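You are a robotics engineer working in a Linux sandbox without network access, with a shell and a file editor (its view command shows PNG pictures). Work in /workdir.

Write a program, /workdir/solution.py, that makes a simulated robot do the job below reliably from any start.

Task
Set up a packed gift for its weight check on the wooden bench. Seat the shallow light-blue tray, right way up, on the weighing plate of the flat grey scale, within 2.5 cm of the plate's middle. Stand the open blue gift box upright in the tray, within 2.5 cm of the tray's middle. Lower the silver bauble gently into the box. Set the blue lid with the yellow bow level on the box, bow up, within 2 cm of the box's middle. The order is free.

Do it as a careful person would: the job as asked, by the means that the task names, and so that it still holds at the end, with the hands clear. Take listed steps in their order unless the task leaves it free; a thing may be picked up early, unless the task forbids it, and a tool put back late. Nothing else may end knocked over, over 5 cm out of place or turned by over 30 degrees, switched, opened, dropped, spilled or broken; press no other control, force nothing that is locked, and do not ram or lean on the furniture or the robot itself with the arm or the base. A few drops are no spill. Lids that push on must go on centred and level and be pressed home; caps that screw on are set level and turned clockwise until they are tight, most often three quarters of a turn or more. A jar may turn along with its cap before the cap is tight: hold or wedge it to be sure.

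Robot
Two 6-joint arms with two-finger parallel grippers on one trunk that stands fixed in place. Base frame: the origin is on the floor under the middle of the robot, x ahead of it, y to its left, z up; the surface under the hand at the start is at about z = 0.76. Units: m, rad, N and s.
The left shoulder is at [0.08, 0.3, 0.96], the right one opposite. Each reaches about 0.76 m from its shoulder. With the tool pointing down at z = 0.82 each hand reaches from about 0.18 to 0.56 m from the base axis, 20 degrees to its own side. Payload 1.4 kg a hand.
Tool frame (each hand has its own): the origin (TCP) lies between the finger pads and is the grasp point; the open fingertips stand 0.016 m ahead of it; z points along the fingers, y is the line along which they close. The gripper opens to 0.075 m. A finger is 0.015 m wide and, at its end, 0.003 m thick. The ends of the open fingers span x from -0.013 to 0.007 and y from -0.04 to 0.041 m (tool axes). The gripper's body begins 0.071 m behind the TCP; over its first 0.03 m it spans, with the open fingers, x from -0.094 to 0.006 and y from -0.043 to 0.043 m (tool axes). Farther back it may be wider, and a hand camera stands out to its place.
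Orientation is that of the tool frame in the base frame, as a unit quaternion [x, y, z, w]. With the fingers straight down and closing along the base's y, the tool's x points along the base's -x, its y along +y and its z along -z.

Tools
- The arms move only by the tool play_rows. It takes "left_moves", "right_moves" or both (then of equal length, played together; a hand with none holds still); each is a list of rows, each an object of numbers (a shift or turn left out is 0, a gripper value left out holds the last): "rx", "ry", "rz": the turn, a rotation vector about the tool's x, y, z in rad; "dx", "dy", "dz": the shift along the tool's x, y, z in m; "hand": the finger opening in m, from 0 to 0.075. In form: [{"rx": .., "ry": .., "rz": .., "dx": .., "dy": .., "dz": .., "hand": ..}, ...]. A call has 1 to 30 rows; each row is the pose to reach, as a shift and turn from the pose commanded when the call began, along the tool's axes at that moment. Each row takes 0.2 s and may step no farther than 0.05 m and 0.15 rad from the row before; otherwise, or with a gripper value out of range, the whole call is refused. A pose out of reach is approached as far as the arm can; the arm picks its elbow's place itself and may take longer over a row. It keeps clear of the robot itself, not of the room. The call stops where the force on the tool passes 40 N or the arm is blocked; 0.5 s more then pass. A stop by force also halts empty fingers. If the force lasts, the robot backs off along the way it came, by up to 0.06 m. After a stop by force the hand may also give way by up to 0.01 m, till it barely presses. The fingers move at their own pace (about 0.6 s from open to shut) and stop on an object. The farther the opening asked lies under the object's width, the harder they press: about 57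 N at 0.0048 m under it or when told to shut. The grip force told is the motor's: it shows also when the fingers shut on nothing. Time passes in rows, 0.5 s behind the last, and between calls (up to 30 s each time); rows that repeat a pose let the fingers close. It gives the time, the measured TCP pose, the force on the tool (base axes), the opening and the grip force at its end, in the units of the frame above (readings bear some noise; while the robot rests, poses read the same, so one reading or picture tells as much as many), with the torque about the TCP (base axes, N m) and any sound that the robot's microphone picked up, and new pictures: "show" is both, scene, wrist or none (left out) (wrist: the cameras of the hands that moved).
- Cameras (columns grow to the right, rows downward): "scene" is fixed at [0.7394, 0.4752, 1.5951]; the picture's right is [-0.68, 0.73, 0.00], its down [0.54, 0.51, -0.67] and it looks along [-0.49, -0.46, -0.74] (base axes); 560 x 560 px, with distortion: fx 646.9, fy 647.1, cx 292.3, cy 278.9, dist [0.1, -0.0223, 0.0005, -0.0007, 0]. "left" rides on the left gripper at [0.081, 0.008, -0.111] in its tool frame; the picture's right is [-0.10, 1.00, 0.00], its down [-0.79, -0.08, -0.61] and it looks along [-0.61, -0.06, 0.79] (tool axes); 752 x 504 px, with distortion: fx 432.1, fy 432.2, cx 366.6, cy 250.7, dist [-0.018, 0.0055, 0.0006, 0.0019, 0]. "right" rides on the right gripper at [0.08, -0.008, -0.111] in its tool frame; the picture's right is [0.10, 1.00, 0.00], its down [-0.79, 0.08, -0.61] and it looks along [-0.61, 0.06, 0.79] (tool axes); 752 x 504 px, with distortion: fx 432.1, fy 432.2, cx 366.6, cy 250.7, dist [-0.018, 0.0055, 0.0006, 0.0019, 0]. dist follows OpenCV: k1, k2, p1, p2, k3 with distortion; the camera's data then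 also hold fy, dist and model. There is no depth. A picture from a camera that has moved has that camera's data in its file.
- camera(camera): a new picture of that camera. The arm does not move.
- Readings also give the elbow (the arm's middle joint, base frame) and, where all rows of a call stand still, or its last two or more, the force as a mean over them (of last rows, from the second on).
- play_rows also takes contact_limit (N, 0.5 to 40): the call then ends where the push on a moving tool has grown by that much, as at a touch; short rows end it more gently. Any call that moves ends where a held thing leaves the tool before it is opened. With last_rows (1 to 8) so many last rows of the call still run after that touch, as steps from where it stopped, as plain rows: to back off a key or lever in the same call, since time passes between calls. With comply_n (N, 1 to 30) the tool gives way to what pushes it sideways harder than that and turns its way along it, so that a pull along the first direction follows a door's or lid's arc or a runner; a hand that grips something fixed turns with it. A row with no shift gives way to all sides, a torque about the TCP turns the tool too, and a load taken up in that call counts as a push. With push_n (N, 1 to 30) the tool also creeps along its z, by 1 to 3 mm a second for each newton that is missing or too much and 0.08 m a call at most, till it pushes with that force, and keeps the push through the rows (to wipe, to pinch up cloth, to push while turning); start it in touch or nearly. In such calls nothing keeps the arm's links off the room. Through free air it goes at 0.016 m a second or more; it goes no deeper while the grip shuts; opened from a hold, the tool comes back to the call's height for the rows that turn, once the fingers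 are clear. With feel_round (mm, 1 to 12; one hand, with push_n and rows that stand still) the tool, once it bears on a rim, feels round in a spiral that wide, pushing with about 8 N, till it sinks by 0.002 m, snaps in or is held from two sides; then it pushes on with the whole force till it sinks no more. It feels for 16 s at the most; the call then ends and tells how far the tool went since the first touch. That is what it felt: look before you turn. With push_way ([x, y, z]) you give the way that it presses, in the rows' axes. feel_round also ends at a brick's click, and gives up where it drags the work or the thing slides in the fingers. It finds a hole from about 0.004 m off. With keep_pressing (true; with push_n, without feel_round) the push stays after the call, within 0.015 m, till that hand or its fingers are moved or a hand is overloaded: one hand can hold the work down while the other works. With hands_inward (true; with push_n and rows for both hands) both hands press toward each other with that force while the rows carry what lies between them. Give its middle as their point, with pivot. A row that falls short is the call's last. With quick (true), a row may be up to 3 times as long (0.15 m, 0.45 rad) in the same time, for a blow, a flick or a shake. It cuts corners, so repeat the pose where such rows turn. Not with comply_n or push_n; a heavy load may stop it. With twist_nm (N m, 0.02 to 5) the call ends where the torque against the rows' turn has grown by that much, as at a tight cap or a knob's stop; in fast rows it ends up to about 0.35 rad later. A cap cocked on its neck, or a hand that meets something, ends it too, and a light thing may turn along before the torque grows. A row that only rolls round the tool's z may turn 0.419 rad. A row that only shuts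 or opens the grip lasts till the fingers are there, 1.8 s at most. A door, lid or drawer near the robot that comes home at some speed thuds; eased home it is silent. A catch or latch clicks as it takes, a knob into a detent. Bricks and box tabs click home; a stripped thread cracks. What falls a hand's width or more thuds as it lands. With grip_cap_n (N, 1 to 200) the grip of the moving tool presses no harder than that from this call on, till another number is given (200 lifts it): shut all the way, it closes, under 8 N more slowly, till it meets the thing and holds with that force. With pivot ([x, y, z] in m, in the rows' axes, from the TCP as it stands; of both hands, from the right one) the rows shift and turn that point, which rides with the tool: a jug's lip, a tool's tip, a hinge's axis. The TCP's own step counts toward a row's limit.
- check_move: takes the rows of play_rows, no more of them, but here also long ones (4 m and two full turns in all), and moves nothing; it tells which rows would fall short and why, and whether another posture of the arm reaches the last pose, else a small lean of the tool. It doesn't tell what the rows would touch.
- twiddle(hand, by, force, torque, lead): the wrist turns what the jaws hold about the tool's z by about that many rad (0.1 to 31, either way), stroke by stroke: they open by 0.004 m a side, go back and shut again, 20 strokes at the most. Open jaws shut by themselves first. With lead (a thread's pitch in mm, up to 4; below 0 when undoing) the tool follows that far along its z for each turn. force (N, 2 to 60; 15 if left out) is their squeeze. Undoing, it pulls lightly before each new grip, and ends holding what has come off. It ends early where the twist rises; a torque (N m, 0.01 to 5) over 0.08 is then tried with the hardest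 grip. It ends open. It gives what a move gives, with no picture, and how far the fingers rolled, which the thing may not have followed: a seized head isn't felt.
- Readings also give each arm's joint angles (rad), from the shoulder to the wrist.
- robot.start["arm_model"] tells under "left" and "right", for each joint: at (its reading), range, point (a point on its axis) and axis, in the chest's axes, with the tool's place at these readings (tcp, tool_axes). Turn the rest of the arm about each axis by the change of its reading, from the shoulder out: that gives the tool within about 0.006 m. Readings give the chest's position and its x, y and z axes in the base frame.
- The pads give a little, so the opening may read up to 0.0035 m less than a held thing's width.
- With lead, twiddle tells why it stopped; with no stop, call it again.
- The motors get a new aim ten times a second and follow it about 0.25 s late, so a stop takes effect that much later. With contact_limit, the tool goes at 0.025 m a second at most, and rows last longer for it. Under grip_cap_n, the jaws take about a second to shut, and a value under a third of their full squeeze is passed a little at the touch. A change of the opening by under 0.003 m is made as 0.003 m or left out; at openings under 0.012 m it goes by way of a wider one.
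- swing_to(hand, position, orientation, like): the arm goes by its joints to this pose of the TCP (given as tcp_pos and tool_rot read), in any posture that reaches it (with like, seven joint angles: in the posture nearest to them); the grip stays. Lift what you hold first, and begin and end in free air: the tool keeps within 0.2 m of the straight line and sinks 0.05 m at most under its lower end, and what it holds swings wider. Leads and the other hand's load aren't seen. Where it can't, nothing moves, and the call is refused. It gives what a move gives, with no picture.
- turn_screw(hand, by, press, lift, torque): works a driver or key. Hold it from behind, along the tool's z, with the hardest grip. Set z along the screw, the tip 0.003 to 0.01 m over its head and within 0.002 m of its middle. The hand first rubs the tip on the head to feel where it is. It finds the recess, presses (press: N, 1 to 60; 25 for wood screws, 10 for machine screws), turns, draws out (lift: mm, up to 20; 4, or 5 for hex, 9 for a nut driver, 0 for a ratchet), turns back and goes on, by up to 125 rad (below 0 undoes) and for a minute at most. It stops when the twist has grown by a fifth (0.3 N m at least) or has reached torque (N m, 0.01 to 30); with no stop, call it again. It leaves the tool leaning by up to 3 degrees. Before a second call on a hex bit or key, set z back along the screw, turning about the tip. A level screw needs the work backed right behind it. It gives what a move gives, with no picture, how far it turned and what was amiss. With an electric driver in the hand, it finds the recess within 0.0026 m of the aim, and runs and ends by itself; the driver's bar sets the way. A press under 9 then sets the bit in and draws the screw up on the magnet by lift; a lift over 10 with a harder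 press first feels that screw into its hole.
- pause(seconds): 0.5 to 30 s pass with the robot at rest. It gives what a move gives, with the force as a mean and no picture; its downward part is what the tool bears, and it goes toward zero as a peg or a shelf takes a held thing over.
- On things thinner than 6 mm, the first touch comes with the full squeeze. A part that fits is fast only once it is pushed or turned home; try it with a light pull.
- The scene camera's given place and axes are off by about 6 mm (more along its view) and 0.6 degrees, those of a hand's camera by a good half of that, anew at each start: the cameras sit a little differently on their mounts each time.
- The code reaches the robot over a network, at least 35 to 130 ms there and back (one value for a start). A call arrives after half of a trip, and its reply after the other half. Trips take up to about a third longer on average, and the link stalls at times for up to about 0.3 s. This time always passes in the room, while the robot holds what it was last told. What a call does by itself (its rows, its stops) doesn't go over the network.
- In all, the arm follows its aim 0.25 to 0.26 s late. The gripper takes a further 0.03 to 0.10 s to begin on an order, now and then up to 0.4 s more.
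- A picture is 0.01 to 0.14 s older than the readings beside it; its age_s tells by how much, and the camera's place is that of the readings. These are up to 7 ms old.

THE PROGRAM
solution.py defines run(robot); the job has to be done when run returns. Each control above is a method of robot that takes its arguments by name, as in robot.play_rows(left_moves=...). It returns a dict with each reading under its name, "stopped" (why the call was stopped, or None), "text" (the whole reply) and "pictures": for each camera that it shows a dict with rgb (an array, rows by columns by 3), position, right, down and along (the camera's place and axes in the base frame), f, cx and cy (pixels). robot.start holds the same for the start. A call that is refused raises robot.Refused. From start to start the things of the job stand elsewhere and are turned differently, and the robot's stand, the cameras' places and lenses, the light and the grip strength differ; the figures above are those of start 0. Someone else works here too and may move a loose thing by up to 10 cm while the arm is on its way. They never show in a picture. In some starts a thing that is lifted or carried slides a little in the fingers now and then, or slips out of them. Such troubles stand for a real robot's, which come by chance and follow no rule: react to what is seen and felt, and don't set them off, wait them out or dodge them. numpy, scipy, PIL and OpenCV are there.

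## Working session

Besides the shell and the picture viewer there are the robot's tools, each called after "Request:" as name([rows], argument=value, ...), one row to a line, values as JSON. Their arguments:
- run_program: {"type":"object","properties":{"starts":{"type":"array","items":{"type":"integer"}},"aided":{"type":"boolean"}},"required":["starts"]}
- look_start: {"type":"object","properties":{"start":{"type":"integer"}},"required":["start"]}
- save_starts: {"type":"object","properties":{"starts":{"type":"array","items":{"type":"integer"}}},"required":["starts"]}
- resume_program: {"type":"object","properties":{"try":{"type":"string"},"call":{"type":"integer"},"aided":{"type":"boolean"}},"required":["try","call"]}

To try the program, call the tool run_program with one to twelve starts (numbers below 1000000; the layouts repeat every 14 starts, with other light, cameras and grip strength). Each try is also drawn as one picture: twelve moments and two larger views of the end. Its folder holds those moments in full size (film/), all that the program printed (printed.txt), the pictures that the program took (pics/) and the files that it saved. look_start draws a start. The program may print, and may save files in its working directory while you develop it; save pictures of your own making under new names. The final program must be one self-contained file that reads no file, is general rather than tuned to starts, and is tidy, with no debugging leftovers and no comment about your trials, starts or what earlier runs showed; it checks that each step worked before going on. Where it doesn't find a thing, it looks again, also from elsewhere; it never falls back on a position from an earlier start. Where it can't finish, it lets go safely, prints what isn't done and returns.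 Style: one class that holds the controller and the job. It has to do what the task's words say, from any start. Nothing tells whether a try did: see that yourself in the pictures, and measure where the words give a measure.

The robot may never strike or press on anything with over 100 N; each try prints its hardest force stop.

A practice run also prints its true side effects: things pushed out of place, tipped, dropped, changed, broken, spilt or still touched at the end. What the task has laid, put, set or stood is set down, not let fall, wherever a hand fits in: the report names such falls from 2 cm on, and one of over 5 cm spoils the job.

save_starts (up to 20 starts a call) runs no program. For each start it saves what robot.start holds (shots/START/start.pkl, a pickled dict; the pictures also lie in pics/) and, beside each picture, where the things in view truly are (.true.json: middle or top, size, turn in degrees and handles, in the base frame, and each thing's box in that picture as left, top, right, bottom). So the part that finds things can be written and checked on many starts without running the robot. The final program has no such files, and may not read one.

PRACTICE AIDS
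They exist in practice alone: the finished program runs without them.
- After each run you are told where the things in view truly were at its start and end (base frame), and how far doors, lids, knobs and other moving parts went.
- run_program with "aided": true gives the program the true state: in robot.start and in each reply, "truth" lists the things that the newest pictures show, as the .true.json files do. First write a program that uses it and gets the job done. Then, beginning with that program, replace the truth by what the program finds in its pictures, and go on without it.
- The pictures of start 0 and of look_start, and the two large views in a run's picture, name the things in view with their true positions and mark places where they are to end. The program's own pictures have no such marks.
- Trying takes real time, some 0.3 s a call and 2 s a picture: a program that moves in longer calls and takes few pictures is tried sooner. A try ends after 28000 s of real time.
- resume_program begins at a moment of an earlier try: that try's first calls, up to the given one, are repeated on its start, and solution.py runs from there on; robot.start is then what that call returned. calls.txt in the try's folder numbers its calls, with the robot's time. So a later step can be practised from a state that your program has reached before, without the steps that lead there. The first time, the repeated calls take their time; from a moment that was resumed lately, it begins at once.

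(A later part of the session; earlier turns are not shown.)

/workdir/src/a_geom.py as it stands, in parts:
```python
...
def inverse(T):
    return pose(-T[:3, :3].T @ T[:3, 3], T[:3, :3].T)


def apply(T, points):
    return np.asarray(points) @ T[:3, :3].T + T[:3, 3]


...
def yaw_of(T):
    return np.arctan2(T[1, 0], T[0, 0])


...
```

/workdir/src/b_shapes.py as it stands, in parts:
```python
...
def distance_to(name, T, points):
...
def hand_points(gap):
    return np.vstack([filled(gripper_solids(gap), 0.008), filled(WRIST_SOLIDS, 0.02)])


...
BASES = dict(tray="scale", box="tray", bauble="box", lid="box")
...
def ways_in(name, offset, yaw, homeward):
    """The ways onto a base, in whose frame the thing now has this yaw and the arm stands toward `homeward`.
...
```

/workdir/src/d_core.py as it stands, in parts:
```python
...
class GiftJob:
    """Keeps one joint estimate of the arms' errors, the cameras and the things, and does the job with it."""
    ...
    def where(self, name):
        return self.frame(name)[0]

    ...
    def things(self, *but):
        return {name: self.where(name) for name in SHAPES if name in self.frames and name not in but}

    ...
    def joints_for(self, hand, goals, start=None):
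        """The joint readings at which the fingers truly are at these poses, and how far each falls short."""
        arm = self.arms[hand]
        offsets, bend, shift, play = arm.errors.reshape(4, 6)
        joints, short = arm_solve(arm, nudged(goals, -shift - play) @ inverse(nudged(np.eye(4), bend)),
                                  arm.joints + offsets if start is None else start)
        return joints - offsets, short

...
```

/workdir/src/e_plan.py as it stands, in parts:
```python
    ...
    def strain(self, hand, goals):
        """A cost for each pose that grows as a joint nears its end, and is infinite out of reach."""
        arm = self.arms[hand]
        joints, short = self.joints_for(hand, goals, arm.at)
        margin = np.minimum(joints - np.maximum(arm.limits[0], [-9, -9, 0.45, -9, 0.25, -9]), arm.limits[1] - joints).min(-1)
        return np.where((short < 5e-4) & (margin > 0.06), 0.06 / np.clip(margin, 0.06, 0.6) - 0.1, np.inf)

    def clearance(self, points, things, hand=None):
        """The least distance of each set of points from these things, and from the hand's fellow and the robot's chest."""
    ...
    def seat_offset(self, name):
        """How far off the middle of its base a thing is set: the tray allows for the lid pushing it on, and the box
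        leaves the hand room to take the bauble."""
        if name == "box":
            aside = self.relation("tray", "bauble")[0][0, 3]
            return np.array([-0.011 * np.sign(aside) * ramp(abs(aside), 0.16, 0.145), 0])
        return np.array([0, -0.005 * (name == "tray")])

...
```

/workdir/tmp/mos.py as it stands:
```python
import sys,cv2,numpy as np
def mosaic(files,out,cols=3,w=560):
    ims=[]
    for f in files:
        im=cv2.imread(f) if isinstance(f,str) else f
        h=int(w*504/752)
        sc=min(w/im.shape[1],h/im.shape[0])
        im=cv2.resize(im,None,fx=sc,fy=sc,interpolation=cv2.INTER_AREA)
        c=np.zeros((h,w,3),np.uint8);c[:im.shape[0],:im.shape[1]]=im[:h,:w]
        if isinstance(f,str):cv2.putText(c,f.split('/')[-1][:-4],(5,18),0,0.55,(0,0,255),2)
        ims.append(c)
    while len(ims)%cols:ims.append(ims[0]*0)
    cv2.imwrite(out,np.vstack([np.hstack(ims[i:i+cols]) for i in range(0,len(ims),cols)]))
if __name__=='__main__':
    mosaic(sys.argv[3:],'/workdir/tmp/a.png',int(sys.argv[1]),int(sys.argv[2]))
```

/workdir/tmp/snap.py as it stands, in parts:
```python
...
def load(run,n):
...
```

```bash
cd /workdir; cat src/f_job.py; cat devtail.py
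```

```text
    # ------------------------------------------------------------ finding

    def find(self, name):
        """Looks for a thing from one place after another, till a hand's camera has vouched for it."""
        targets = [self.where(name)[:3, 3]] if name in self.frames else []
        for target in targets + [np.array([x, y, BENCH_Z]) for x, y in LOOKOUTS]:
            hand = HANDS[int(target[1] < 0)]
            self.park(fellow(hand))
            try:
                self.watch(hand, target)
            except Trouble:
                continue
            self.look(hand)
            if (self.seen(name) or self.seek(name)) and name in self.vouched:
                self.park(hand)
                return
        if name != "bauble" or name not in self.handled or not self.is_placed(name):
            raise Trouble(f"the {name} is nowhere to be seen")
        # It left the fingers over the box and has not come out of it: the walls hide it.
        self.vouched.add(name)
        self.park(hand)

    def confirm(self, names, *cameras):
        """Looks again and makes sure of these things. Of a held bauble, which the fingers hide, their gap tells enough."""
        self.look(*cameras)
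        for name in names:
            parent = self.frames[name].parent
            if not (self.seen(name) or name == "bauble" and parent in HANDS and self.holds(parent) or self.seek_near(name)):
                raise Trouble(f"the {name} is not where it was")

    def is_placed(self, name):
        T = self.relation(BASES[name], name)[0]
        return (np.abs(T[:3, 3] - SEATS[name]) < SLACK[name]).all() and lean_of(T) < LEAN_SLACK[name]

    def way_to_middle(self):
        """The level shift that would bring the tray to the middle of the plate."""
        return (apply(self.where("scale"), PLATE_MIDDLE) - self.where("tray")[:3, 3]) * (1 - UP)

    def is_gone(self, name):
        """Whether the current views show something else where a thing should be."""
        match = 0
        for view in self.views.values():
            T = self.relation(view.camera, name)[0]
            match += colour_match(view, name, T[None, :3, :3], T[None, :3, 3], self.others_in(view, name))[0][0]
        return match < -0.1

    def survey(self):
        """Clears the hands away, looks at everything and notes which things are in their places."""
        for hand in HANDS:
            self.let_go(hand)
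        for hand in sorted(HANDS, key=lambda hand: self.where(hand)[0, 3]):
            self.park(hand)
        self.look("scene", *HANDS)
        built_in = {BASES[name] for name in self.placed} | self.placed
        lost = [name for name in SEARCH_ORDER if not self.seen(name) and (name not in built_in or self.is_gone(name))]
        lost = [name for name in lost if not self.seek(name)]
        for name in SEARCH_ORDER:
            if name in lost or name not in self.vouched:
                self.find(name)
        placed = {name for name in BASES if self.is_placed(name)}
        if np.linalg.norm(self.way_to_middle()) > OFF_MIDDLE:
            placed -= {"tray", "lid"}
        for name, base in BASES.items():
            if name in placed and self.frames[name].parent != base:
                self.seat(name)
                self.attach(name, base)
        self.placed = placed

    # ------------------------------------------------------------ handling

    def holds(self, hand):
        least, most = self.hold.widths
        return least <= self.gap(hand) < most and self.readings[hand + "_grip_force"] > 4

    def pick(self, name, hand, hold, grip):
        def above(rise, back=0.0):
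            return shifted(self.where(name) @ grip @ pose((0, 0, -back)), UP * rise)

        self.attempts.append((name, hand, grip))
        self.travel(hand, above(hold.rise, BACK), hold.opening)
        self.confirm([name], "scene", hand)
        last = (self.creep, ON_CAP) if hold.delicate else (self.settle, FINE)
        for rise, approach, tolerance in ((hold.rise, self.settle, ROUGH), (0.0, *last)):
            for _ in range(3):
                if not np.isfinite(self.cost_along(hand, above(rise)[None, None], self.things(name), hold.opening)[0]):
                    raise Trouble(f"the {hand} hand cannot get at the {name}")
                approach(hand, above(rise), tolerance)
                self.confirm([name], "scene", hand)
                if self.is_at(hand, above(rise), tolerance):
                    break
            else:
                raise Trouble(f"the {hand} hand does not come to the {name}")
        self.hold, self.put_aside_at = hold, self.where(hand)
        self.handled.add(name)
        if name == "bauble":
            self.set_fingers(hand, 0.0, 10, grip_cap_n=7)
        self.set_fingers(hand, 0.0, 6, grip_cap_n=hold.squeeze)
        self.loosen(name, LOOSE)
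        self.attach(name, hand)
        if not self.holds(hand):
            raise Trouble(f"the {hand} hand did not get hold of the {name}")
        self.glide(hand, shifted(self.where(hand), UP * 0.02), 0.012)
        self.loosen(name, LOOSE)
        self.confirm([name], "scene", hand)

    def tool_for(self, name, place):
        """The hand's pose that has a held thing at this place in the frame of its base."""
        return self.where(BASES[name]) @ place @ inverse(self.frames[name].pose)

    def steer(self, name, hand, way, stage, cameras, tolerance):
        """Brings a held thing to a stage of its way, by what the cameras show of it and its base."""
        def aim():
            return hand, self.tool_for(name, way.poses[stage]), tolerance, apply(self.frames[name].pose, way.lead)

        for leeway in (1.6, 1.6, 2.0, 2.4, 2.8):
            self.settle(*aim())
            self.loosen(name, SHAKEN)
            self.confirm([name], *cameras)
            if not self.seen(BASES[name]) and self.is_gone(BASES[name]):
                raise Trouble(f"the {BASES[name]} is not where it was")
            if self.is_at(*aim(), leeway=leeway):
                return
        raise Trouble(f"the {name} does not come over its place")

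    def touch_down(self, hand, goal):
        """Lowers a held thing till it bears; at the goal it would just touch."""
        for depth in (0.002, 0.004, 0.006):
            self.glide(hand, shifted(goal, -UP * depth), 0.005, free=False)
            if self.where(hand)[2, 3] < goal[2, 3] + 0.001:
                break

    def fit_in(self, name, hand, way, cameras):
        """Slides a leaning thing till its low side bears and brings it level; says whether it went in."""
        base = self.where(BASES[name])
        for place in way.poses[2:-1]:
            self.glide(hand, base @ place @ inverse(self.frames[name].pose), 0.004, free=False)
        self.loosen(name, LOOSE / 2)
        self.allow_for_push()
        self.confirm([name], *cameras)
        T = self.relation(BASES[name], name)[0]
        highest = apply(T, rounded_ring(*SHAPES[name].half, 0))[:, 2].max()
        return (np.abs(T[:2, 3]) < CLOSE_FIT[name]).all() and highest < SHAPES[BASES[name]].height - 0.003

    def centre_tray(self, hand, way, cameras):
        """Slides the tray toward the middle of the plate by the held lid, whose rim reaches over the box in it."""
        for _ in range(5):
            shift = self.way_to_middle()
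            if np.linalg.norm(shift) < OFF_MIDDLE / 2:
                break
            shift *= min(1, 0.025 / np.linalg.norm(shift))
            self.glide(hand, shifted(self.tool_for("lid", way.poses[-1]), shift + UP * 0.012), 0.004, free=False)
            tray = self.frames["tray"]
            tray.pose = shifted(tray.pose, shift @ self.where(tray.parent)[:3, :3])
            self.loosen("lid", LOOSE / 2)
            self.allow_for_push()
            self.seat("lid")
            self.confirm(["lid"], *cameras)

    def release(self, name, hand, way_out=()):
        self.set_fingers(hand, min(self.gap(hand) + self.hold.parting, OPEN), 3)
        self.attach(name, None)
        self.loosen(name, LOOSE)
        self.allow_for_push()
        for goal in way_out:
            self.glide(hand, goal, 0.012)
        self.withdraw(hand)

    def make_handy(self, name, bound):
        """Moves a thing to a free place from which it can be brought at a cost under the bound; says whether there was one."""
        self.look("scene", *HANDS)
        hold, best = HOLDS[name][0], None
        taking = np.array([self.grip_costs(name, self.where(name), hand, hold) for hand in HANDS])
        for place in self.free_places(name)[:12]:
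            costs = taking + [self.grip_costs(name, place, hand, hold) for hand in HANDS]
            onward = self.choose_grip(name, place).cost if np.isfinite(costs.min()) else np.inf
            if onward < bound:
                bound, best = onward - 0.3, (place, *np.unravel_index(costs.argmin(), costs.shape))
        if best:
            place, i, j = best
            self.pick(name, HANDS[i], hold, hold.poses[j])
            self.put_aside_at = place @ inverse(self.frames[name].pose)
            self.let_go(HANDS[i])
        return bool(best)

    def bring(self, name):
        plan = self.choose_grip(name, self.where(name))
        if plan.cost >= AWKWARD[name] and self.make_handy(name, plan.cost - 1.5):
            return
        if not np.isfinite(plan.cost):
            raise Trouble(f"no hand can bring the {name} to its place")
        hand, base, close_fit = plan.hand, BASES[name], name in CLOSE_FIT
        self.pick(name, hand, plan.hold, plan.grip)
        plan = self.choose_way(name, hand, plan.hold, inverse(self.frames[name].pose)[None], 0.0)
        if not np.isfinite(plan.cost):
            raise Trouble(f"the {name} hangs so that it cannot be brought to its place")
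        way, cameras = plan.way, ("scene", hand)
        self.travel(hand, self.tool_for(name, way.poses[0]))
        self.loosen(name, LOOSE / 2)
        self.look(*cameras)
        if close_fit or not self.seen(base) or name == "tray" and not self.seen(name):
            self.watch(fellow(hand), apply(self.where(base), SEATS[name]))
            cameras = ("scene", fellow(hand))
            self.confirm([name, base], *cameras)
        for _ in range(3):
            self.steer(name, hand, way, 0, cameras, ROUGH)
            self.steer(name, hand, way, 1, cameras, FINE if close_fit else ROUGH)
            if not close_fit or self.fit_in(name, hand, way, cameras):
                break
        else:
            raise Trouble(f"the {name} does not go in")
        if name == "lid":
            self.centre_tray(hand, way, cameras)
        self.touch_down(hand, self.tool_for(name, way.poses[-1]))
        self.release(name, hand, self.tool_for(name, way.poses[1::-1]) if name == "bauble" else ())
        if name == "bauble":
            self.drop_estimate(name)
        if name == "lid":
            self.seat(name)
        self.look(*cameras)

    def drop_estimate(self, name):
        """Takes it that a thing has come to stand on what is under it."""
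        T = self.where(name)
        floor = floor_at(name, self.things(name), T[None, :3, 3])[0] + SHAPES[name].radius
        self.assume(name, flat_pose(*T[:2, 3], floor, yaw_of(T)), 2 * LOOSE)

    def let_go(self, hand):
        """Sets down what a hand still holds: where it was taken up if there is a way there, else where it is."""
        name = self.held_by(hand)
        if name and self.holds(hand):
            with suppress(Trouble):
                self.park(fellow(hand))
                self.travel(hand, shifted(self.put_aside_at, UP * self.hold.rise))
            self.touch_down(hand, shifted(self.where(hand), UP * min(self.depth(hand), 0)))
            self.release(name, hand)
        elif name:
            self.release(name, hand)
            self.drop_estimate(name)
            self.vouched.discard(name)

    # ------------------------------------------------------------ the job

    def say(self, text):
        print(text)

    def begin(self):
        for camera, picture in self.robot.start["pictures"].items():
            self.take(camera, picture)
        for name in SEARCH_ORDER:
            self.seek(name)

    def run(self):
        self.begin()
        for rounds_left in range(ROUNDS, -1, -1):
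            try:
                self.survey()
                # A tray with the box in it is not lifted again; it is slid into place with the lid.
                waiting = [name for name in BASES if name not in self.placed and (name != "tray" or "box" not in self.placed)]
                if not waiting or not rounds_left:
                    break
                self.bring(waiting[0])
            except (Trouble, self.robot.Refused) as trouble:
                self.say(f"Trouble: {trouble}.")
        waiting = [name for name in BASES if name not in self.placed]
        self.say(f"Not in place: {', '.join(waiting)}." if waiting else "The gift is packed and stands on the scale.")


def run(robot):
    GiftJob(robot).run()

import pickle, time
RESUME=None
np.set_printoptions(precision=1, suppress=True, linewidth=200)
NAMES={'weighing tray':'tray','gift box':'box','box lid':'lid','parcel scale':'scale','round bauble':'bauble'}
class Spy:
    def __init__(s,robot):
        s.r=robot;s.start=robot.start;s.Refused=robot.Refused;s.n=0;s.truth=robot.start.get('truth');s.log=[];s.pics=3
    def __getattr__(s,name):
        def f(**k):
            o=getattr(s.r,name)(**k);s.n+=1;s.pics+=len(o.get('pictures') or {})
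            if o.get('truth'):s.truth=o['truth']
            s.log.append((name,k,{a:b for a,b in o.items() if a!='pictures'}))
            return o
        return f
def mmdeg(d):return np.r_[d[:3]*1000,np.degrees(d[3:])]
class DevJob(GiftJob):
    def __init__(s,robot):
        s.f=open('dev.txt','w',buffering=1);spy=Spy(robot)
        if RESUME:spy.start=pickle.load(open('/workdir/shots/%s/start.pkl'%RESUME[0].split('start')[1],'rb'))
        super().__init__(spy);s.grip=np.eye(4)
    def p(s,*a):print('#%d'%s.robot.n,*a,file=s.f)
    def say(s,t):s.p('SAY',t);print(t)
    def take(s,camera,picture):
        state=pickle.dumps((s.frames,s.arms,s.spread,s.readings and {k:v for k,v in s.readings.items() if k!='pictures'}))
        before=s.things()
        super().take(camera,picture);v=s.views[camera];out=''
        pickle.dump((camera,{k:(cv2.imencode('.png',x)[1] if k=='rgb' else x) for k,x in picture.items()},state),open('snap%03d.pkl'%s.robot.n if s.robot.n else 'snap000%s.pkl'%camera,'wb'))
        for n in before:
            if n in v.seen:f=v.seen[n];out+=' %s:%d/%d/%.2f/%.2f/s%.0f'%(n,f.count,f.against,f.share,f.hue,f.surprise)
            else:
                f=s.best_fit(v,n)
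                if f is not None:out+=' (%s:%d/%d/%.2f/%.2f)'%(n,f.count,f.against,f.share,f.hue)
        s.p('look',camera,'pic',s.robot.pics-1,out)
    def truth(s,*names):
        for t in s.robot.truth or ():
            n=NAMES.get(t['name'])
            if n in names and 'centre' in t:
                e=''
                if n in s.frames:
                    T=s.where(n);e='est %s yaw %.1f lean %.1f'%(T[:3,3]*1000,np.degrees(yaw_of(T)),np.degrees(lean_of(T)))
                s.p('   truth',n,t['centre'],t['foot_top_z'],t['yaw'],t['tilt'],e)
    def sweep(s,hand,way,*a,**k):
        goal=way[-1];d0=apart(goal,s.where(hand))
        try:super().sweep(hand,way,*a,**k)
        finally:s.p('glide',hand,'%.0f'%(d0*1000),'to',(goal[:3,3]*1000).round(),'top %.0f'%(way[:,2,3].max()*1000),'err',mmdeg(difference(s.where(hand),goal)),'F',s.readings[hand+'_force'],'gap',s.gap(hand))
    def set_fingers(s,hand,gap,*a,**k):
        r=super().set_fingers(hand,gap,*a,**k);s.p('fingers',hand,gap,k,'->',s.gap(hand),s.readings[hand+'_grip_force'],r or '');return r
    def choose_grip(s,name,*a,**k):
        p=super().choose_grip(name,*a,**k)
        if not np.isfinite(p.cost):s.p('PLAN none',name,a[0][:2,3],np.degrees(yaw_of(a[0])));return p
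        T=a[0]@p.grip;P=s.where(BASES[name])@p.way.poses[-1];G=P@p.grip;hd=lambda T:np.degrees(np.arctan2(-T[0,1],T[1,1]))
        s.p('PLAN %s%s %s tilt %.0f>%.0f hd %.0f>%.0f at %s seat %s c%.2f'%(name,'(cap)'*p.hold.delicate,p.hand,np.degrees(np.arccos(-T[2,2])),np.degrees(np.arccos(-G[2,2])),hd(T),hd(G),((G-P)[:2,3]*1000).round(),((p.way.poses[-1][:3,3]-SEATS[name])*1000).round(),p.cost));s.grip=p.grip;return p
    def choose_way(s,name,hand,hold,grips,costs):
        p=super().choose_way(name,hand,hold,grips,costs)
        if np.ndim(costs)==0:G=s.where(BASES[name])@p.way.poses[-1]@p.grip;s.p('WAY tilt %.0f hd %.0f seat %s c%.2f'%(np.degrees(np.arccos(-G[2,2])),np.degrees(np.arctan2(-G[0,1],G[1,1])),((p.way.poses[-1][:3,3]-SEATS[name])*1000).round(),p.cost))
        return p
    def settle(s,hand,goal,tol,*a,**k):
        n=s.robot.n;super().settle(hand,goal,tol,*a,**k);e=s.miss(hand,goal,tol,*a)[0];s.p('settle %d calls miss %.1f'%(s.robot.n-n,np.linalg.norm(e)),mmdeg(e*tol))
    def creep(s,hand,goal,tol):
        n=s.robot.n;super().creep(hand,goal,tol);e=s.miss(hand,goal,tol)[0];s.p('creep %d calls miss %.1f'%(s.robot.n-n,np.linalg.norm(e)),mmdeg(e*tol))
    def confirm(s,names,*c):
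        try:super().confirm(names,*c)
        finally:
          if names:
            n=names[0];s.truth(*names)
            if s.frames[n].parent in HANDS:s.p('   in hand',mmdeg(difference(inverse(s.frames[n].pose),s.grip)))
            if len(names)>1 or s.is_placed(n):
                T=s.relation(BASES[n],n)[0];s.p('   rel',n,(T[:3,3]-SEATS[n])*1000,'yaw %.1f lean %.1f doubt %.1f'%(np.degrees(wrapped(yaw_of(T),np.pi/2)),np.degrees(lean_of(T)),1000*s.doubt(BASES[n],n)))
    def pick(s,name,hand,hold,grip):
        s.grip=grip;s.p('PICK',name,hand,(s.where(name)@grip)[:3,3]*1000);super().pick(name,hand,hold,grip)
    def fit_in(s,*a):
        r=super().fit_in(*a);s.p('FIT_IN',a[0],r);return r
    def seek_near(s,name):
        r=super().seek_near(name);s.p('seek_near',name,r);return r
    def begin(s):
        if not RESUME:return super().begin()
        import glob
        s.frames,s.arms,s.spread,s.readings,s.vouched,s.placed,s.put_aside_at,s.free,*more=pickle.load(open('/workdir/runs/'+RESUME[0]+'/state%03d.pkl'%RESUME[1],'rb'));s.robot.n=RESUME[1]
        if more:s.hold,s.handled=more
    def survey(s):
        pickle.dump((s.frames,s.arms,s.spread,{k:v for k,v in s.readings.items() if k!='pictures'},s.vouched,s.placed,s.put_aside_at,s.free,s.hold,s.handled),open('state%03d.pkl'%s.robot.n,'wb'))
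        s.p('SURVEY');super().survey();s.truth(*SHAPES);s.p('placed',s.placed,*['%s %s %.1f'%(n,(s.relation(BASES[n],n)[0][:3,3]-SEATS[n])*1000,np.degrees(lean_of(s.relation(BASES[n],n)[0]))) for n in s.placed])
    def seek(s,name,*a,**k):
        r=super().seek(name,*a,**k);s.p('seek',name,r,s.where(name)[:3,3]*1000 if r else '',[c for c,v in s.views.items() if name in v.seen]);return r
    def done(s):
        pickle.dump(s.robot.log,open('log.pkl','wb'))
def run(robot):
    j=DevJob(robot)
    try:j.run()
    except Exception:
        import traceback;j.p('CRASH',traceback.format_exc());print('CRASH')
    finally:j.done()
_ct=GiftJob.centre_tray
def ct(s,*a):
    s.p('CENTRE before',s.way_to_middle()*1000);_ct(s,*a);s.p('CENTRE after',s.way_to_middle()*1000)
DevJob.centre_tray=ct
```

```bash
cd /workdir; ls runs | tail -12; cat tmp/d.sh; W=190 tmp/d.sh 032_start109 0 60
```

```text
028_start39
028_start49
029_start33
030_start33
031_start33
032_start101
032_start102
032_start103
032_start107
032_start108
032_start109
032_start111
#!/bin/bash
# d.sh RUNPREFIX from to [grep -v pattern]
awk -v a=$2 -v b=$3 '{n=substr($1,2)+0; if(n>=a&&n<=b)print}' $(ls -d /workdir/runs/$1* | head -1)/dev.txt | grep -vE "${4:-zzzz}" | cut -c1-${W:-190}
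#0 look scene pic 2 
#0 look right pic 2 
#0 look left pic 2 
#0 seek scale True [546.6 -18.7 760. ] ['scene']
#0 seek box True [ 615.8 -198.9  760. ] ['scene', 'right']
#0 seek tray True [277.4 186.7 760. ] ['scene', 'left']
#0 seek lid True [314.4 -47.2 760. ] ['scene']
#0 seek bauble True [602.9 139.7 790. ] ['scene']
#0 SURVEY
#1 glide left 114 to [270. 270. 980.] top 980 err [ 1.3 -0.8  3.1 -0.3 -0.5 -0.2] F [0.6, 0.6, -0.1] gap 0.075
#2 glide right 171 to [ 270. -270.  980.] top 980 err [-0.5 -0.3 -0.5 -0.2  0.2  0.3] F [-0.8, -0.8, -1.7] gap 0.075
#3 look scene pic 3  lid:56/0/0.97/0.98/s0 tray:51/0/1.00/0.87/s0 box:75/0/0.89/0.89/s0 scale:82/0/1.00/0.88/s0 bauble:30/0/0.83/0.97/s1
#4 look left pic 4  lid:93/0/0.99/0.93/s3 tray:100/0/0.99/0.96/s4 (box:14/0/0.79/0.23) scale:71/0/1.00/0.78/s1 bauble:45/1/0.94/0.72/s1
#5 look right pic 5  lid:117/0/0.80/0.94/s2 tray:26/0/1.00/0.88/s3 box:79/0/0.96/0.99/s5 scale:47/0/1.00/0.98/s5
#5 placed set()
#5 PLAN tray left tilt 9>9 hd 90>-90 at [-68.   6.] seat [ 0. -5.  0.] c2.19
#5 PICK tray left [338.  180.  783.2]
#7 glide left 259 to [338. 174. 848.] top 977 err [-3.3  0.8 -2.5  0.4  0.7  0. ] F [-2.7, 1.7, -0.8] gap 0.0244
#8 look scene pic 6  lid:58/0/0.98/0.98/s1 tray:36/0/1.00/0.91/s1 box:71/0/0.84/0.89/s1 scale:82/0/1.00/0.88/s0 bauble:31/0/0.86/0.97/s1
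#9 look left pic 7  tray:130/0/1.00/0.72/s4
#10 glide left 36 to [337. 178. 808.] top 843 err [-1.   1.3 -0.7 -0.1 -0.1  0.2] F [-0.2, -0.5, 1.5] gap 0.0244
#10 settle 1 calls miss 0.9 [ 1.  -1.3  0.7  0.1  0.1 -0.2]
#11 look scene pic 8  lid:58/0/0.98/0.98/s1 tray:25/0/1.00/0.93/s0 box:71/0/0.84/0.89/s0 scale:82/0/1.00/0.88/s0 bauble:31/0/0.86/0.97/s1
#12 look left pic 9  tray:119/0/1.00/0.67/s2
#13 glide left 24 to [337. 178. 783.] top 807 err [-0.1 -0.4  0.1  0.1 -0.1 -0.1] F [-0.1, 1.2, 1.6] gap 0.0244
#13 settle 1 calls miss 0.4 [ 0.1  0.4 -0.1 -0.1  0.1  0.1]
#14 look scene pic 10  lid:58/0/0.98/0.98/s1 tray:25/0/0.93/0.79/s1 box:71/0/0.84/0.89/s0 scale:82/0/1.00/0.88/s0 bauble:32/0/0.89/0.97/s1
#15 look left pic 11  tray:109/0/1.00/0.66/s2
#16 fingers left 0.0 {'grip_cap_n': 25} -> 0.0012 34.1 
#17 glide left 20 to [338. 179. 802.] top 802 err [-0.9  0.6 -2.1  0.   0.1  0.1] F [-0.1, 0.8, -3.1] gap 0.0012
#18 look scene pic 12  lid:58/0/0.98/0.98/s1 tray:25/0/0.93/0.83/s2 box:71/0/0.84/0.89/s0 scale:82/0/1.00/0.88/s0 bauble:31/0/0.86/0.97/s1
#19 look left pic 13  tray:80/0/1.00/0.65/s16
#19    in hand [ 2.3 -0.8 -3.4  1.4  0.   0.4]
#19 WAY tilt 9 hd -89 seat [ 0. -5.  0.] cinf
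#19 SAY Trouble: the tray hangs so that it cannot be brought to its place.
#19 SURVEY
#20 glide left 19 to [337. 179. 782.] top 801 err [ 1.1  0.   0.4 -0.1 -0.   0.2] F [0.5, -0.8, 1.7] gap 0.0012
#21 fingers left 0.0132 {} -> 0.0132 0.1 
#22 glide left 26 to [338. 179. 808.] top 808 err [0.2 0.6 0.3 0.1 0.2 0. ] F [0.5, -1.4, -3.9] gap 0.0132
#24 glide left 278 to [270. 270. 980.] top 980 err [ 0.2  0.7  0.9  0.  -0.5  0.3] F [-1.8, -0.4, -1.6] gap 0.0748
#25 look scene pic 14  lid:57/0/0.97/0.98/s1 tray:51/0/1.00/0.89/s1 box:71/0/0.84/0.89/s0 scale:82/0/1.00/0.89/s0 bauble:29/0/0.81/0.97/s1
#26 look left pic 15  lid:86/0/1.00/0.93/s2 tray:100/0/1.00/0.94/s1 box:30/0/0.79/0.59/s2 scale:77/0/0.97/0.74/s1 bauble:43/1/0.90/0.70/s1
#27 look right pic 16  lid:120/0/0.82/0.96/s2 tray:27/0/1.00/0.88/s1 box:79/0/0.96/0.99/s5 scale:48/0/0.98/0.98/s4
#27 placed set()
#27 PLAN none tray [0.3 0.2] 90.26790346395278
#28 look scene pic 17  lid:57/0/0.97/0.98/s1 tray:51/0/1.00/0.88/s1 box:72/0/0.86/0.89/s0 scale:82/0/1.00/0.89/s0 bauble:30/0/0.83/0.97/s1
#29 look left pic 18  lid:86/0/1.00/0.92/s1 tray:100/0/1.00/0.94/s0 box:32/0/0.85/0.60/s1 scale:76/0/0.97/0.77/s0 bauble:44/1/0.92/0.72/s1
#30 look right pic 19  lid:124/0/0.84/0.95/s1 tray:27/0/1.00/0.88/s0 box:79/0/0.96/0.99/s3 scale:48/0/0.98/0.98/s2
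#30 PLAN tray left tilt 17>17 hd -90>-90 at [-68.   7.] seat [ 0. -5.  0.] c0.81
#30 PLAN tray left tilt 17>17 hd -90>-90 at [-68.   7.] seat [ 0. -5.  0.] c0.77
#30 PLAN tray left tilt 21>21 hd -90>-90 at [-68.   8.] seat [ 0. -5.  0.] c0.83
#30 PLAN tray left tilt 21>21 hd -90>0 at [-9. 83.] seat [ 0. -5.  0.] c1.08
#30 PLAN tray left tilt 21>21 hd -90>0 at [-9. 83.] seat [ 0. -5.  0.] c0.70
#30 PLAN tray right tilt 37>37 hd 90>0 at [-11. -84.] seat [ 0. -5.  0.] c0.70
#30 PLAN tray left tilt 21>21 hd -90>0 at [-9. 83.] seat [ 0. -5.  0.] c0.70
#30 PLAN tray left tilt 21>21 hd -0>0 at [-9. 83.] seat [ 0. -5.  0.] c0.70
#30 PLAN tray left tilt 21>21 hd -90>0 at [-9. 83.] seat [ 0. -5.  0.] c1.09
#30 PLAN tray left tilt 21>21 hd -90>0 at [-9. 83.] seat [ 0. -5.  0.] c0.72
#30 PLAN tray left tilt 21>21 hd -0>0 at [-9. 83.] seat [ 0. -5.  0.] c0.70
#30 PLAN tray left tilt 21>21 hd -90>-90 at [-68.   8.] seat [ 0. -5.  0.] c0.83
#30 PICK tray left [339.3 189.  783.2]
#32 glide left 211 to [339. 192. 848.] top 980 err [-0.   0.4 -2.1  0.1  0.4  0.2] F [-3.5, 1.7, -0.2] gap 0.0248
#33 look scene pic 20  lid:57/0/0.97/0.98/s1 tray:35/0/1.00/0.92/s1 box:71/0/0.84/0.89/s0 scale:82/0/1.00/0.88/s0 bauble:30/0/0.83/0.97/s1
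#34 look left pic 21  lid:26/0/1.00/0.88/s1 tray:131/0/1.00/0.72/s4 scale:74/0/0.96/0.93/s2
#35 glide left 38 to [338. 191. 808.] top 846 err [ 0.5 -0.3  1.4 -0.2  0.1 -0.2] F [0.3, 0.5, 1.8] gap 0.0248
#35 settle 1 calls miss 0.6 [-0.5  0.3 -1.4  0.2 -0.1  0.2]
#36 look scene pic 22  lid:57/0/0.97/0.98/s1 tray:32/0/0.97/0.88/s1 box:71/0/0.84/0.89/s0 scale:82/0/1.00/0.88/s0 bauble:30/0/0.83/0.97/s1
#37 look left pic 23  (lid:13/0/1.00/0.40) tray:117/0/1.00/0.60/s2 scale:58/0/1.00/0.97/s4
#38 glide left 26 to [338. 191. 783.] top 809 err [-0.5 -1.1  0.3  0.1 -0.2  0. ] F [-0.2, 0.7, 1.9] gap 0.0248
#38 settle 1 calls miss 0.9 [ 0.5  1.1 -0.3 -0.1  0.2 -0. ]
#39 look scene pic 24  lid:57/0/0.96/0.98/s1 tray:30/0/0.97/0.85/s1 box:72/0/0.86/0.89/s0 scale:82/0/1.00/0.88/s0 bauble:30/0/0.83/0.97/s1
#40 look left pic 25  tray:110/0/1.00/0.61/s1 scale:23/0/1.00/0.95/s0
#41 fingers left 0.0 {'grip_cap_n': 25} -> 0.0013 27.7 
#42 glide left 20 to [337. 191. 802.] top 802 err [-0.6  0.4 -1.8  0.2  0.1  0. ] F [1.0, -0.3, -4.3] gap 0.0013
#43 look scene pic 26  lid:57/0/0.97/0.98/s1 tray:34/0/1.00/0.84/s0 box:71/0/0.84/0.89/s0 scale:82/0/1.00/0.88/s0 bauble:31/0/0.86/0.97/s1
#44 look left pic 27  tray:78/0/1.00/0.64/s4 scale:55/0/1.00/0.96/s4
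#44    in hand [ 0.3 -1.5 -0.5  0.9 -0.3 -0.3]
#45 glide left 55 to [390. 205. 808.] top 808 err [-1.3 -0.2  0.4  0.  -0.3  0. ] F [-6.4, 1.5, -0.2] gap 0.0013
#46 glide left 27 to [389. 205. 781.] top 808 err [ 0.5 -0.2  0.2 -0.  -0.1  0.1] F [-0.5, 0.4, 1.9] gap 0.0013
#47 fingers left 0.0133 {} -> 0.0133 0.0 
#48 glide left 23 to [388. 206. 805.] top 805 err [-0.7  1.  -0.8  0.   0.3  0.1] F [-0.2, -0.4, -3.2] gap 0.0133
#48 SURVEY
#50 glide left 256 to [270. 270. 980.] top 980 err [-0.8  0.5  1.9  0.1 -0.3  0.2] F [0.3, -0.9, -1.3] gap 0.0749
#51 look scene pic 28  lid:57/0/0.97/0.98/s1 tray:55/0/1.00/0.92/s0 box:71/0/0.84/0.89/s0 scale:82/0/1.00/0.89/s0 bauble:31/0/0.86/0.97/s1
#52 look left pic 29  lid:87/0/1.00/0.92/s2 tray:116/0/1.00/0.96/s1 box:28/0/0.80/0.66/s1 scale:76/0/0.97/0.76/s2 bauble:43/1/0.90/0.76/s1
#53 look right pic 30  lid:121/0/0.82/0.96/s3 tray:44/0/1.00/0.96/s1 box:79/0/0.96/0.99/s1 scale:49/0/0.98/0.98/s1
#53 placed set()
#53 PLAN tray left tilt 17>17 hd -90>-90 at [-68.   7.] seat [ 0. -5.  0.] c1.08
#53 PICK tray left [251.4 205.9 783.3]
#55 glide left 194 to [251. 218. 847.] top 982 err [-0.3  0.3 -1.6 -0.1  0.4  0.3] F [-3.0, 0.9, 0.2] gap 0.0249
#56 look scene pic 31  lid:57/0/0.97/0.98/s1 tray:55/0/1.00/0.86/s0 box:71/0/0.84/0.89/s0 scale:82/0/1.00/0.89/s0 bauble:32/0/0.89/0.97/s1
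#57 look left pic 32  lid:48/0/0.91/0.96/s4 tray:136/0/1.00/0.71/s2 box:61/0/0.87/0.71/s4 scale:93/0/1.00/0.84/s1
#58 glide left 38 to [251. 205. 808.] top 844 err [ 0.9 -0.3  1.6 -0.3  0.2 -0.3] F [1.0, 0.0, 2.2] gap 0.0249
#58 settle 1 calls miss 0.8 [-0.9  0.3 -1.6  0.3 -0.2  0.3]
#59 look scene pic 33  lid:56/0/0.95/0.98/s1 tray:53/0/1.00/0.79/s0 box:69/0/0.82/0.89/s0 scale:82/0/1.00/0.88/s0 bauble:30/0/0.83/0.97/s1
#60 look left pic 34  lid:36/0/0.84/0.95/s4 tray:122/0/1.00/0.75/s1 box:54/0/0.89/0.59/s3 scale:86/0/1.00/0.75/s1
```

```bash
cd /workdir; grep -E 'PLAN|PICK|WAY|SAY|SURVEY|FIT_IN|CENTRE|placed|in hand|fingers' runs/032_start108/dev.txt | cut -c1-170 | head -90
```

```text
#0 SURVEY
#5 placed set()
#5 PLAN tray left tilt 41>41 hd 1>1 at [-13.  83.] seat [ 0. -5.  0.] c0.81
#5 PICK tray left [418.6 330.5 780.1]
#18 fingers left 0.0 {'grip_cap_n': 25} -> 0.001 45.1 
#21    in hand [ 0.9  1.1  0.6  0.1 -0.2  0.6]
#21 WAY tilt 41 hd 1 seat [ 0. -5.  0.] c0.04
#22 SAY Trouble: the left arm did not finish its move (stopped in row 5 (left hand): the held thing left the tool; the commanded pose is now the measured one).
#22 SURVEY
#23 fingers left 0.012 {} -> 0.012 0.2 
#29 placed set()
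#29 PLAN tray left tilt 33>33 hd 1>1 at [-41.  83.] seat [ 0. -5.  0.] c1.67
#29 PICK tray left [384.7 331.  781.6]
#35 SAY Trouble: the left hand cannot get at the tray.
#35 SURVEY
#39 placed set()
#39 PLAN tray left tilt 45>45 hd 1>1 at [17. 84.] seat [ 0. -5.  0.] c2.45
#39 PICK tray left [392.  337.3 779.6]
#49 fingers left 0.0 {'grip_cap_n': 25} -> 0.0011 26.5 
#52    in hand [ 0.7 -6.2  0.2  3.8  0.6 -0.1]
#52 WAY tilt 41 hd -179 seat [ 0. -5.  0.] cinf
#52 SAY Trouble: the tray hangs so that it cannot be brought to its place.
#52 SURVEY
#54 fingers left 0.0131 {} -> 0.0132 0.0 
#60 placed set()
#60 PLAN tray left tilt 45>45 hd 0>1 at [17. 84.] seat [ 0. -5.  0.] c3.75
#63 PLAN tray left tilt 33>33 hd -0>1 at [-41.  83.] seat [ 0. -5.  0.] c3.06
#63 PLAN tray left tilt 41>41 hd -0>1 at [18. 84.] seat [ 0. -5.  0.] c4.74
#63 PLAN tray left tilt 33>33 hd -0>1 at [-41.  83.] seat [ 0. -5.  0.] c3.04
#63 PLAN tray left tilt 41>41 hd -0>1 at [18. 84.] seat [ 0. -5.  0.] c4.78
#63 PLAN tray left tilt 33>33 hd -0>1 at [-41.  83.] seat [ 0. -5.  0.] c3.06
#63 PLAN tray left tilt 37>37 hd -90>1 at [-12.  83.] seat [ 0. -5.  0.] c2.38
#63 PLAN tray left tilt 29>29 hd -90>1 at [-41.  83.] seat [ 0. -5.  0.] c3.27
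#63 PLAN tray left tilt 37>37 hd -90>1 at [-12.  83.] seat [ 0. -5.  0.] c2.36
#63 PLAN tray left tilt 37>37 hd -90>1 at [-12.  83.] seat [ 0. -5.  0.] c2.83
#63 PLAN tray left tilt 33>33 hd -90>1 at [-41.  83.] seat [ 0. -5.  0.] c3.25
#63 PLAN tray left tilt 29>29 hd -90>1 at [-41.  83.] seat [ 0. -5.  0.] c3.62
#63 PLAN tray left tilt 37>37 hd -90>1 at [-12.  83.] seat [ 0. -5.  0.] c2.70
#63 PICK tray left [388.6 334.5 779.4]
#73 fingers left 0.0 {'grip_cap_n': 25} -> 0.001 34.2 
#76    in hand [ 1.6 -8.5  1.5  3.9 -0.  -0.2]
#76 WAY tilt 41 hd -180 seat [ 0. -5.  0.] cinf
#76 SAY Trouble: the tray hangs so that it cannot be brought to its place.
#76 SURVEY
#78 fingers left 0.013000000000000001 {} -> 0.013 0.0 
#84 placed set()
#84 PLAN tray left tilt 43>41 hd 1>1 at [18. 84.] seat [ 0. -5.  0.] c5.77
#87 PLAN tray left tilt 41>41 hd -0>1 at [18. 84.] seat [ 0. -5.  0.] c5.65
#87 PLAN tray left tilt 33>33 hd -0>1 at [-41.  83.] seat [ 0. -5.  0.] c3.35
#87 PLAN tray left tilt 33>33 hd -0>1 at [-41.  83.] seat [ 0. -5.  0.] c3.33
#87 PLAN tray left tilt 49>49 hd -90>-89 at [-69.  12.] seat [ 0. -5.  0.] c5.63
#87 PLAN tray left tilt 33>33 hd -0>1 at [-41.  83.] seat [ 0. -5.  0.] c3.36
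#87 PLAN tray left tilt 37>37 hd -90>1 at [-12.  83.] seat [ 0. -5.  0.] c2.68
#87 PLAN tray left tilt 29>29 hd -90>1 at [-41.  83.] seat [ 0. -5.  0.] c3.58
#87 PLAN tray left tilt 37>37 hd -90>1 at [-12.  83.] seat [ 0. -5.  0.] c3.15
#87 PLAN tray left tilt 29>29 hd -90>1 at [-41.  83.] seat [ 0. -5.  0.] c3.93
#87 PLAN tray left tilt 37>37 hd -90>1 at [-12.  83.] seat [ 0. -5.  0.] c2.66
#87 PLAN tray left tilt 33>33 hd -90>1 at [-41.  83.] seat [ 0. -5.  0.] c3.56
#87 PLAN tray left tilt 37>37 hd -90>1 at [-12.  83.] seat [ 0. -5.  0.] c3.01
#87 PICK tray left [296.  253.1 782.8]
#102 fingers left 0.0 {'grip_cap_n': 25} -> 0.0011 25.8 
#105    in hand [ 0.7  0.7  0.2 -1.4  0.3  0.1]
#109 fingers left 0.0131 {} -> 0.0132 0.1 
#110 SURVEY
#114 placed set()
#114 PLAN tray left tilt 37>37 hd -91>0 at [-12.  83.] seat [ 0. -5.  0.] c2.85
#114 PICK tray left [448.3 248.9 780.8]
#126 fingers left 0.0 {'grip_cap_n': 25} -> 0.001 52.2 
#129    in hand [-1.  -1.1 -1.5  0.   0.1  0.2]
#129 WAY tilt 37 hd 1 seat [ 0. -5.  0.] c0.35
#130 SAY Trouble: the left arm did not finish its move (stopped in row 14 (left hand): the held thing left the tool; the commanded pose is now the measured one).
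#130 SURVEY
#131 fingers left 0.012 {} -> 0.012 0.0 
#136 placed set()
#136 PLAN tray left tilt 33>33 hd -79>0 at [-41.  83.] seat [ 0. -5.  0.] c3.32
#139 PLAN tray left tilt 33>33 hd -90>0 at [-41.  83.] seat [ 0. -5.  0.] c3.39
#139 PLAN tray left tilt 33>33 hd -90>0 at [-41.  83.] seat [ 0. -5.  0.] c3.49
#139 PLAN tray left tilt 33>33 hd -90>0 at [-41.  83.] seat [ 0. -5.  0.] c3.49
#139 PLAN tray left tilt 45>45 hd -90>-90 at [-69.  42.] seat [ 0. -5.  0.] c3.82
#139 PLAN tray right tilt 45>45 hd -0>0 at [ 19. -83.] seat [ 0. -5.  0.] c2.26
#139 PLAN tray left tilt 45>45 hd -90>-90 at [-69.  27.] seat [ 0. -5.  0.] c4.70
#139 PLAN tray left tilt 33>33 hd -0>0 at [-41.  83.] seat [ 0. -5.  0.] c3.45
#139 PLAN tray left tilt 45>45 hd -90>-90 at [-69.  42.] seat [ 0. -5.  0.] c3.86
#139 PLAN tray left tilt 33>33 hd -90>0 at [-41.  83.] seat [ 0. -5.  0.] c3.72
#139 PLAN tray left tilt 45>45 hd -90>-90 at [-69.  42.] seat [ 0. -5.  0.] c3.88
#139 PLAN tray right tilt 45>45 hd -0>0 at [ 19. -83.] seat [ 0. -5.  0.] c2.30
#139 PLAN tray left tilt 33>33 hd -90>0 at [-41.  83.] seat [ 0. -5.  0.] c3.67
#139 PICK tray left [445.8 224.3 781.5]
#152 fingers left 0.0 {'grip_cap_n': 25} -> 0.001 34.3 
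#155    in hand [-1.  -2.7  0.6 -0.3  0.   0.4]
```

```bash
cd /workdir; cat tmp/t39.py; cat tmp/snap.py; cat tmp/t13.py
```

```text
exec(open('/workdir/tmp/off.py').read())
run,N,name,hand=sys.argv[1:5]
s=pickle.load(open('/workdir/shots/0/start.pkl','rb'));j=GiftJob(SimpleNamespace(start=s))
j.frames,j.arms,j.spread,j.readings,j.vouched,j.placed,j.put_aside_at,j.free,j.hold,j.handled=pickle.load(open(f'/workdir/runs/{run}/state{int(N):03d}.pkl','rb'))
grip=inverse(j.frames[name].pose);base=j.where(BASES[name]);homeward=apply(inverse(base),j.arms[hand].points[0])[:2]
hd=lambda T:np.degrees(np.arctan2(-T[0,1],T[1,1]));tl=lambda T:np.degrees(np.arccos(-T[2,2]))
for w in ways_in(name,j.seat_offset(name),0,homeward):
    for P in w.poses:
        T=base@P@grip;q,sh=j.joints_for(hand,T,j.arms[hand].at)
        if sh<0.02:print(T[:3,3]*1000,'hd %.0f tl %.0f'%(hd(T),tl(T)),q,'%.4f'%sh,j.clearance(apply(T,hand_points(0.026)),j.things(name,BASES[name]),hand))
print(j.arms[hand].errors)
exec(open('/workdir/tmp/off.py').read())
def load(run,n):
    d=sorted(glob.glob(f'/workdir/runs/{run}*'))[0]
    camera,pic,state=pickle.load(open(f'{d}/snap{n:03d}.pkl','rb'));pic['rgb']=cv2.imdecode(pic['rgb'],1)
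    j=GiftJob(SimpleNamespace(start=START));j.frames,j.arms,j.spread,j.readings=pickle.loads(state)
    for c in j.wood:
        q=pickle.load(open(f'{d}/snap000{c}.pkl','rb'))[1];j.wood[c]=wood_in(dict(rgb=cv2.imdecode(q['rgb'],1)))
    for h,a in j.arms.items():
        if not hasattr(a,'read'):j.note_readings(h);a.mount=inverse(a.read)@camera_pose(pic)
    return j,camera,pic
START=pickle.load(open('/workdir/shots/0/start.pkl','rb'))
def draw(j,camera,only=None,dots=True):
    v=j.views[camera];sc=2 if camera=='scene' else 1.5;im=cv2.resize(v.rgb[:,:,::-1],None,fx=sc,fy=sc,interpolation=cv2.INTER_CUBIC);txt=''
    cov=cv2.resize(v.covered,im.shape[1::-1])>0.5
    im[cov]=im[cov]*[1,0.8,1]+[0,0,20]*(im[cov]<230)
    for n in j.things():
        f=v.seen.get(n) or j.best_fit(v,n)
        if f is None or (only and n not in only):continue
        txt+=(' %s:%d/%d/%.2f/%.2f/%.2f' if n in v.seen else ' (%s:%d/%d/%.2f/%.2f/%.2f)')%(n,f.count,f.against,f.share,f.match,f.hue)
        px=project(v,apply(f.pose,f.edges.places))[0]
        if dots:
          for t,h,g in zip(px,f.edges.hit,f.good):
            cv2.circle(im,tuple(((t+0.5)*sc*16-8).astype(int)),24,(0,255,0) if g else (0,0,255) if h else (255,0,255),-1,cv2.LINE_AA,4)
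    if camera=='scene':
        c=project(v,apply(inverse(j.where('scene')),j.where(only[0] if only else 'scale')[:3,3]+UP*0.04))[0]*sc
        x,y=int(np.clip(c[0]-282,0,im.shape[1]-564)),int(np.clip(c[1]-189,0,im.shape[0]-378));im=cv2.resize(im[y:y+378,x:x+564],None,fx=2,fy=2)
    else:im=np.ascontiguousarray(im[::-1,::-1])
    return im,txt
if __name__=='__main__':
    ims=[];only=[a for a in sys.argv[2:] if a in SHAPES]
    for n in [int(a) for a in sys.argv[2:] if a.isdigit()]:
        j,camera,pic=load(sys.argv[1],n);j.take(camera,pic);im,txt=draw(j,camera,only,'-n' not in sys.argv);print(n,camera,txt)
        cv2.putText(im,str(n),(5,30),0,1,(0,0,255),2);ims.append(im)
    cols=1 if len(ims)==1 else 2 if len(ims)<=4 else 3
    mosaic(ims,'/workdir/tmp/a.png',cols,{1:1100,2:750,3:600}[cols])
exec(open('/workdir/tmp/off.py').read())
def desc(j,n,p):
    if not np.isfinite(p.cost):raise Trouble('none '+n)
    T=j.where(n)@p.grip;P=j.where(BASES[n])@p.way.poses[-1];G=P@p.grip
    hd=lambda T:np.degrees(np.arctan2(-T[0,1],T[1,1]));tl=lambda T:np.degrees(np.arccos(-T[2,2]))
    el=[j.joints_for(p.hand,X,j.arms[p.hand].at)[0][2] for X in (T,shifted(T,UP*p.hold.rise),j.where(BASES[n])@p.way.poses[0]@p.grip,G)]
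    cl=lambda X,g:1000*j.clearance(apply(X,hand_points(g)),j.things(n))
    x=' seat %s room %.0f/%.0f'%(((P[:3,3]-apply(j.where('box'),SEATS[n]))*1000).round().astype(int),cl(T,p.hold.opening),cl(G,p.hold.widths[1])) if n=='bauble' else ''
    return '%s %s t%.0f>%.0f hd %.0f>%.0f%s el %.2f c%.2f|'%('cap' if p.hold.delicate else n,p.hand[0],tl(T),tl(G),hd(T),hd(G),x,min(el),p.cost)
for i in (map(int,sys.argv[1:]) if sys.argv[1:] else range(14)):
    s=pickle.load(open(f'/workdir/shots/{i}/start.pkl','rb'));j=GiftJob(SimpleNamespace(start=s));TP=start_truth(i)
    for n,T in TP.items():j.assume(n,T,STANDING)
    d=OVER_BENCH-TP['scale'][:3,3]-[0.042,0.371,0];j.free=np.hypot(d[:,0]/0.085,d[:,1]/0.1)>1
    out='';t=time.time()
    for n,base in BASES.items():
        B=j.where(base)
        try:
            p=j.choose_grip(n,j.where(n));out+=desc(j,n,p) if 1 else ''
            if p.hold.delicate:
                j.handled.add(n)
                try:out+=desc(j,n,j.choose_grip(n,j.where(n)))
                except Trouble as e:out+=str(e)
            j.assume(n,B@p.way.poses[-1],STANDING)
        except Trouble as e:out+=str(e)+'|';j.assume(n,B@pose(SEATS[n]),STANDING)
    print(i,'%.1f'%(time.time()-t),out,flush=True)
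```

```bash
cd /workdir; cat > tmp/t48.py <<'E'
exec(open('/workdir/tmp/off.py').read())
run,N,name,hand=sys.argv[1:5]
s=pickle.load(open('/workdir/shots/0/start.pkl','rb'));j=GiftJob(SimpleNamespace(start=s))
j.frames,j.arms,j.spread,j.readings,j.vouched,j.placed,j.put_aside_at,j.free,j.hold,j.handled=pickle.load(open(f'/workdir/runs/{run}/state{int(N):03d}.pkl','rb'))
grip=inverse(j.frames[name].pose);base=j.where(BASES[name]);homeward=apply(inverse(base),j.arms[hand].points[0])[:2]
hd=lambda T:np.degrees(np.arctan2(-T[0,1],T[1,1]));tl=lambda T:np.degrees(np.arccos(-T[2,2]))
for n,T in j.things().items():print(n,T[:3,3]*1000,np.degrees(yaw_of(T)))
for w in ways_in(name,j.seat_offset(name),0,homeward):
    for P in w.poses:
        T=base@P@grip;q,sh=j.joints_for(hand,T,j.arms[hand].at)
        pts=apply(T,hand_points(j.hold.widths[1]))
        if sh<0.02:print((T[:3,3]*1000).round(),'hd %.0f tl %.0f'%(hd(T),tl(T)),q.round(2),'%.4f'%sh,'strain %.2f'%j.strain(hand,T),{n:round(1000*distance_to(n,X,pts).min(),1) for n,X in j.things(name,BASES[name]).items()},j.clearance(pts,{},hand).round(3))
print(j.arms[hand].limits)
E
python3 tmp/t48.py 032_start108 52 tray left;python3 tmp/t48.py 032_start108 76 tray left; python3 tmp/t48.py 032_start109 19 tray left
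```

```text
lid [399.44 -44.71 760.  ] 67.69731549056634
tray [367.57 251.14 775.6 ] 90.87319079456621
box [ 542.37 -281.32  760.04] 74.51021283003894
scale [632.57 -18.   760.18] -89.36300208764551
bauble [699.61 177.09 789.93] -0.06356217963814442
[669.  67. 820.] hd 1 tl 41 [0.41 1.3  0.5  0.58 1.81 0.22] 0.0000 strain inf {'lid': np.float64(75.4), 'box': np.float64(243.6), 'bauble': np.float64(78.6)} 0.282
[669.  67. 808.] hd 1 tl 41 [0.41 1.3  0.54 0.54 1.81 0.22] 0.0000 strain 0.55 {'lid': np.float64(69.3), 'box': np.float64(241.8), 'bauble': np.float64(76.7)} 0.285
[669.  67. 798.] hd 1 tl 41 [0.41 1.31 0.57 0.51 1.81 0.22] 0.0000 strain 0.41 {'lid': np.float64(65.4), 'box': np.float64(240.8), 'bauble': np.float64(74.5)} 0.288
[[-2.58 -1.54  0.03 -1.54  0.03 -2.06]
 [ 3.02  2.06  3.05  1.54  3.11  2.06]]
lid [398.27 -45.17 760.02] 67.6327101491462
tray [362.83 248.78 774.54] 90.8781775281024
box [ 540.83 -281.97  760.04] 74.42592603040676
scale [631.43 -18.75 760.19] -89.4511519619359
bauble [698.76 176.22 789.93] -0.063563798687084
[670.  67. 821.] hd 0 tl 41 [0.41 1.34 0.41 0.64 1.82 0.22] 0.0000 strain inf {'lid': np.float64(77.9), 'box': np.float64(244.5), 'bauble': np.float64(77.4)} 0.283
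[670.  67. 809.] hd 0 tl 41 [0.41 1.33 0.47 0.58 1.82 0.22] 0.0000 strain inf {'lid': np.float64(71.7), 'box': np.float64(242.7), 'bauble': np.float64(75.4)} 0.286
[670.  67. 799.] hd 0 tl 41 [0.41 1.33 0.51 0.55 1.82 0.22] 0.0000 strain inf {'lid': np.float64(67.8), 'box': np.float64(241.7), 'bauble': np.float64(73.5)} 0.288
[[-2.58 -1.54  0.03 -1.54  0.03 -2.06]
 [ 3.02  2.06  3.05  1.54  3.11  2.06]]
lid [307.05 -49.61 759.84] 146.68323884940727
tray [267.95 182.83 779.13] 89.96790277819912
box [ 609.35 -200.2   760.3 ] 108.9340244511007
scale [536.61 -17.57 760.02] -89.79925097713102
bauble [594.77 138.94 789.87] -0.23612009766931372
[480. -14. 820.] hd -89 tl 9 [ 0.7   1.23  0.5   1.23  1.49 -0.88] 0.0000 strain inf {'lid': np.float64(74.0), 'box': np.float64(72.5), 'bauble': np.float64(119.7)} 0.107
[480. -14. 808.] hd -89 tl 9 [ 0.7   1.23  0.56  1.18  1.49 -0.88] 0.0000 strain 0.43 {'lid': np.float64(70.4), 'box': np.float64(67.9), 'bauble': np.float64(112.7)} 0.107
[480. -14. 798.] hd -89 tl 9 [ 0.7   1.23  0.6   1.14  1.49 -0.88] 0.0000 strain 0.30 {'lid': np.float64(66.4), 'box': np.float64(64.5), 'bauble': np.float64(107.6)} 0.109
[[-2.58 -1.54  0.03 -1.54  0.03 -2.06]
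 [ 3.02  2.06  3.05  1.54  3.11  2.06]]
```

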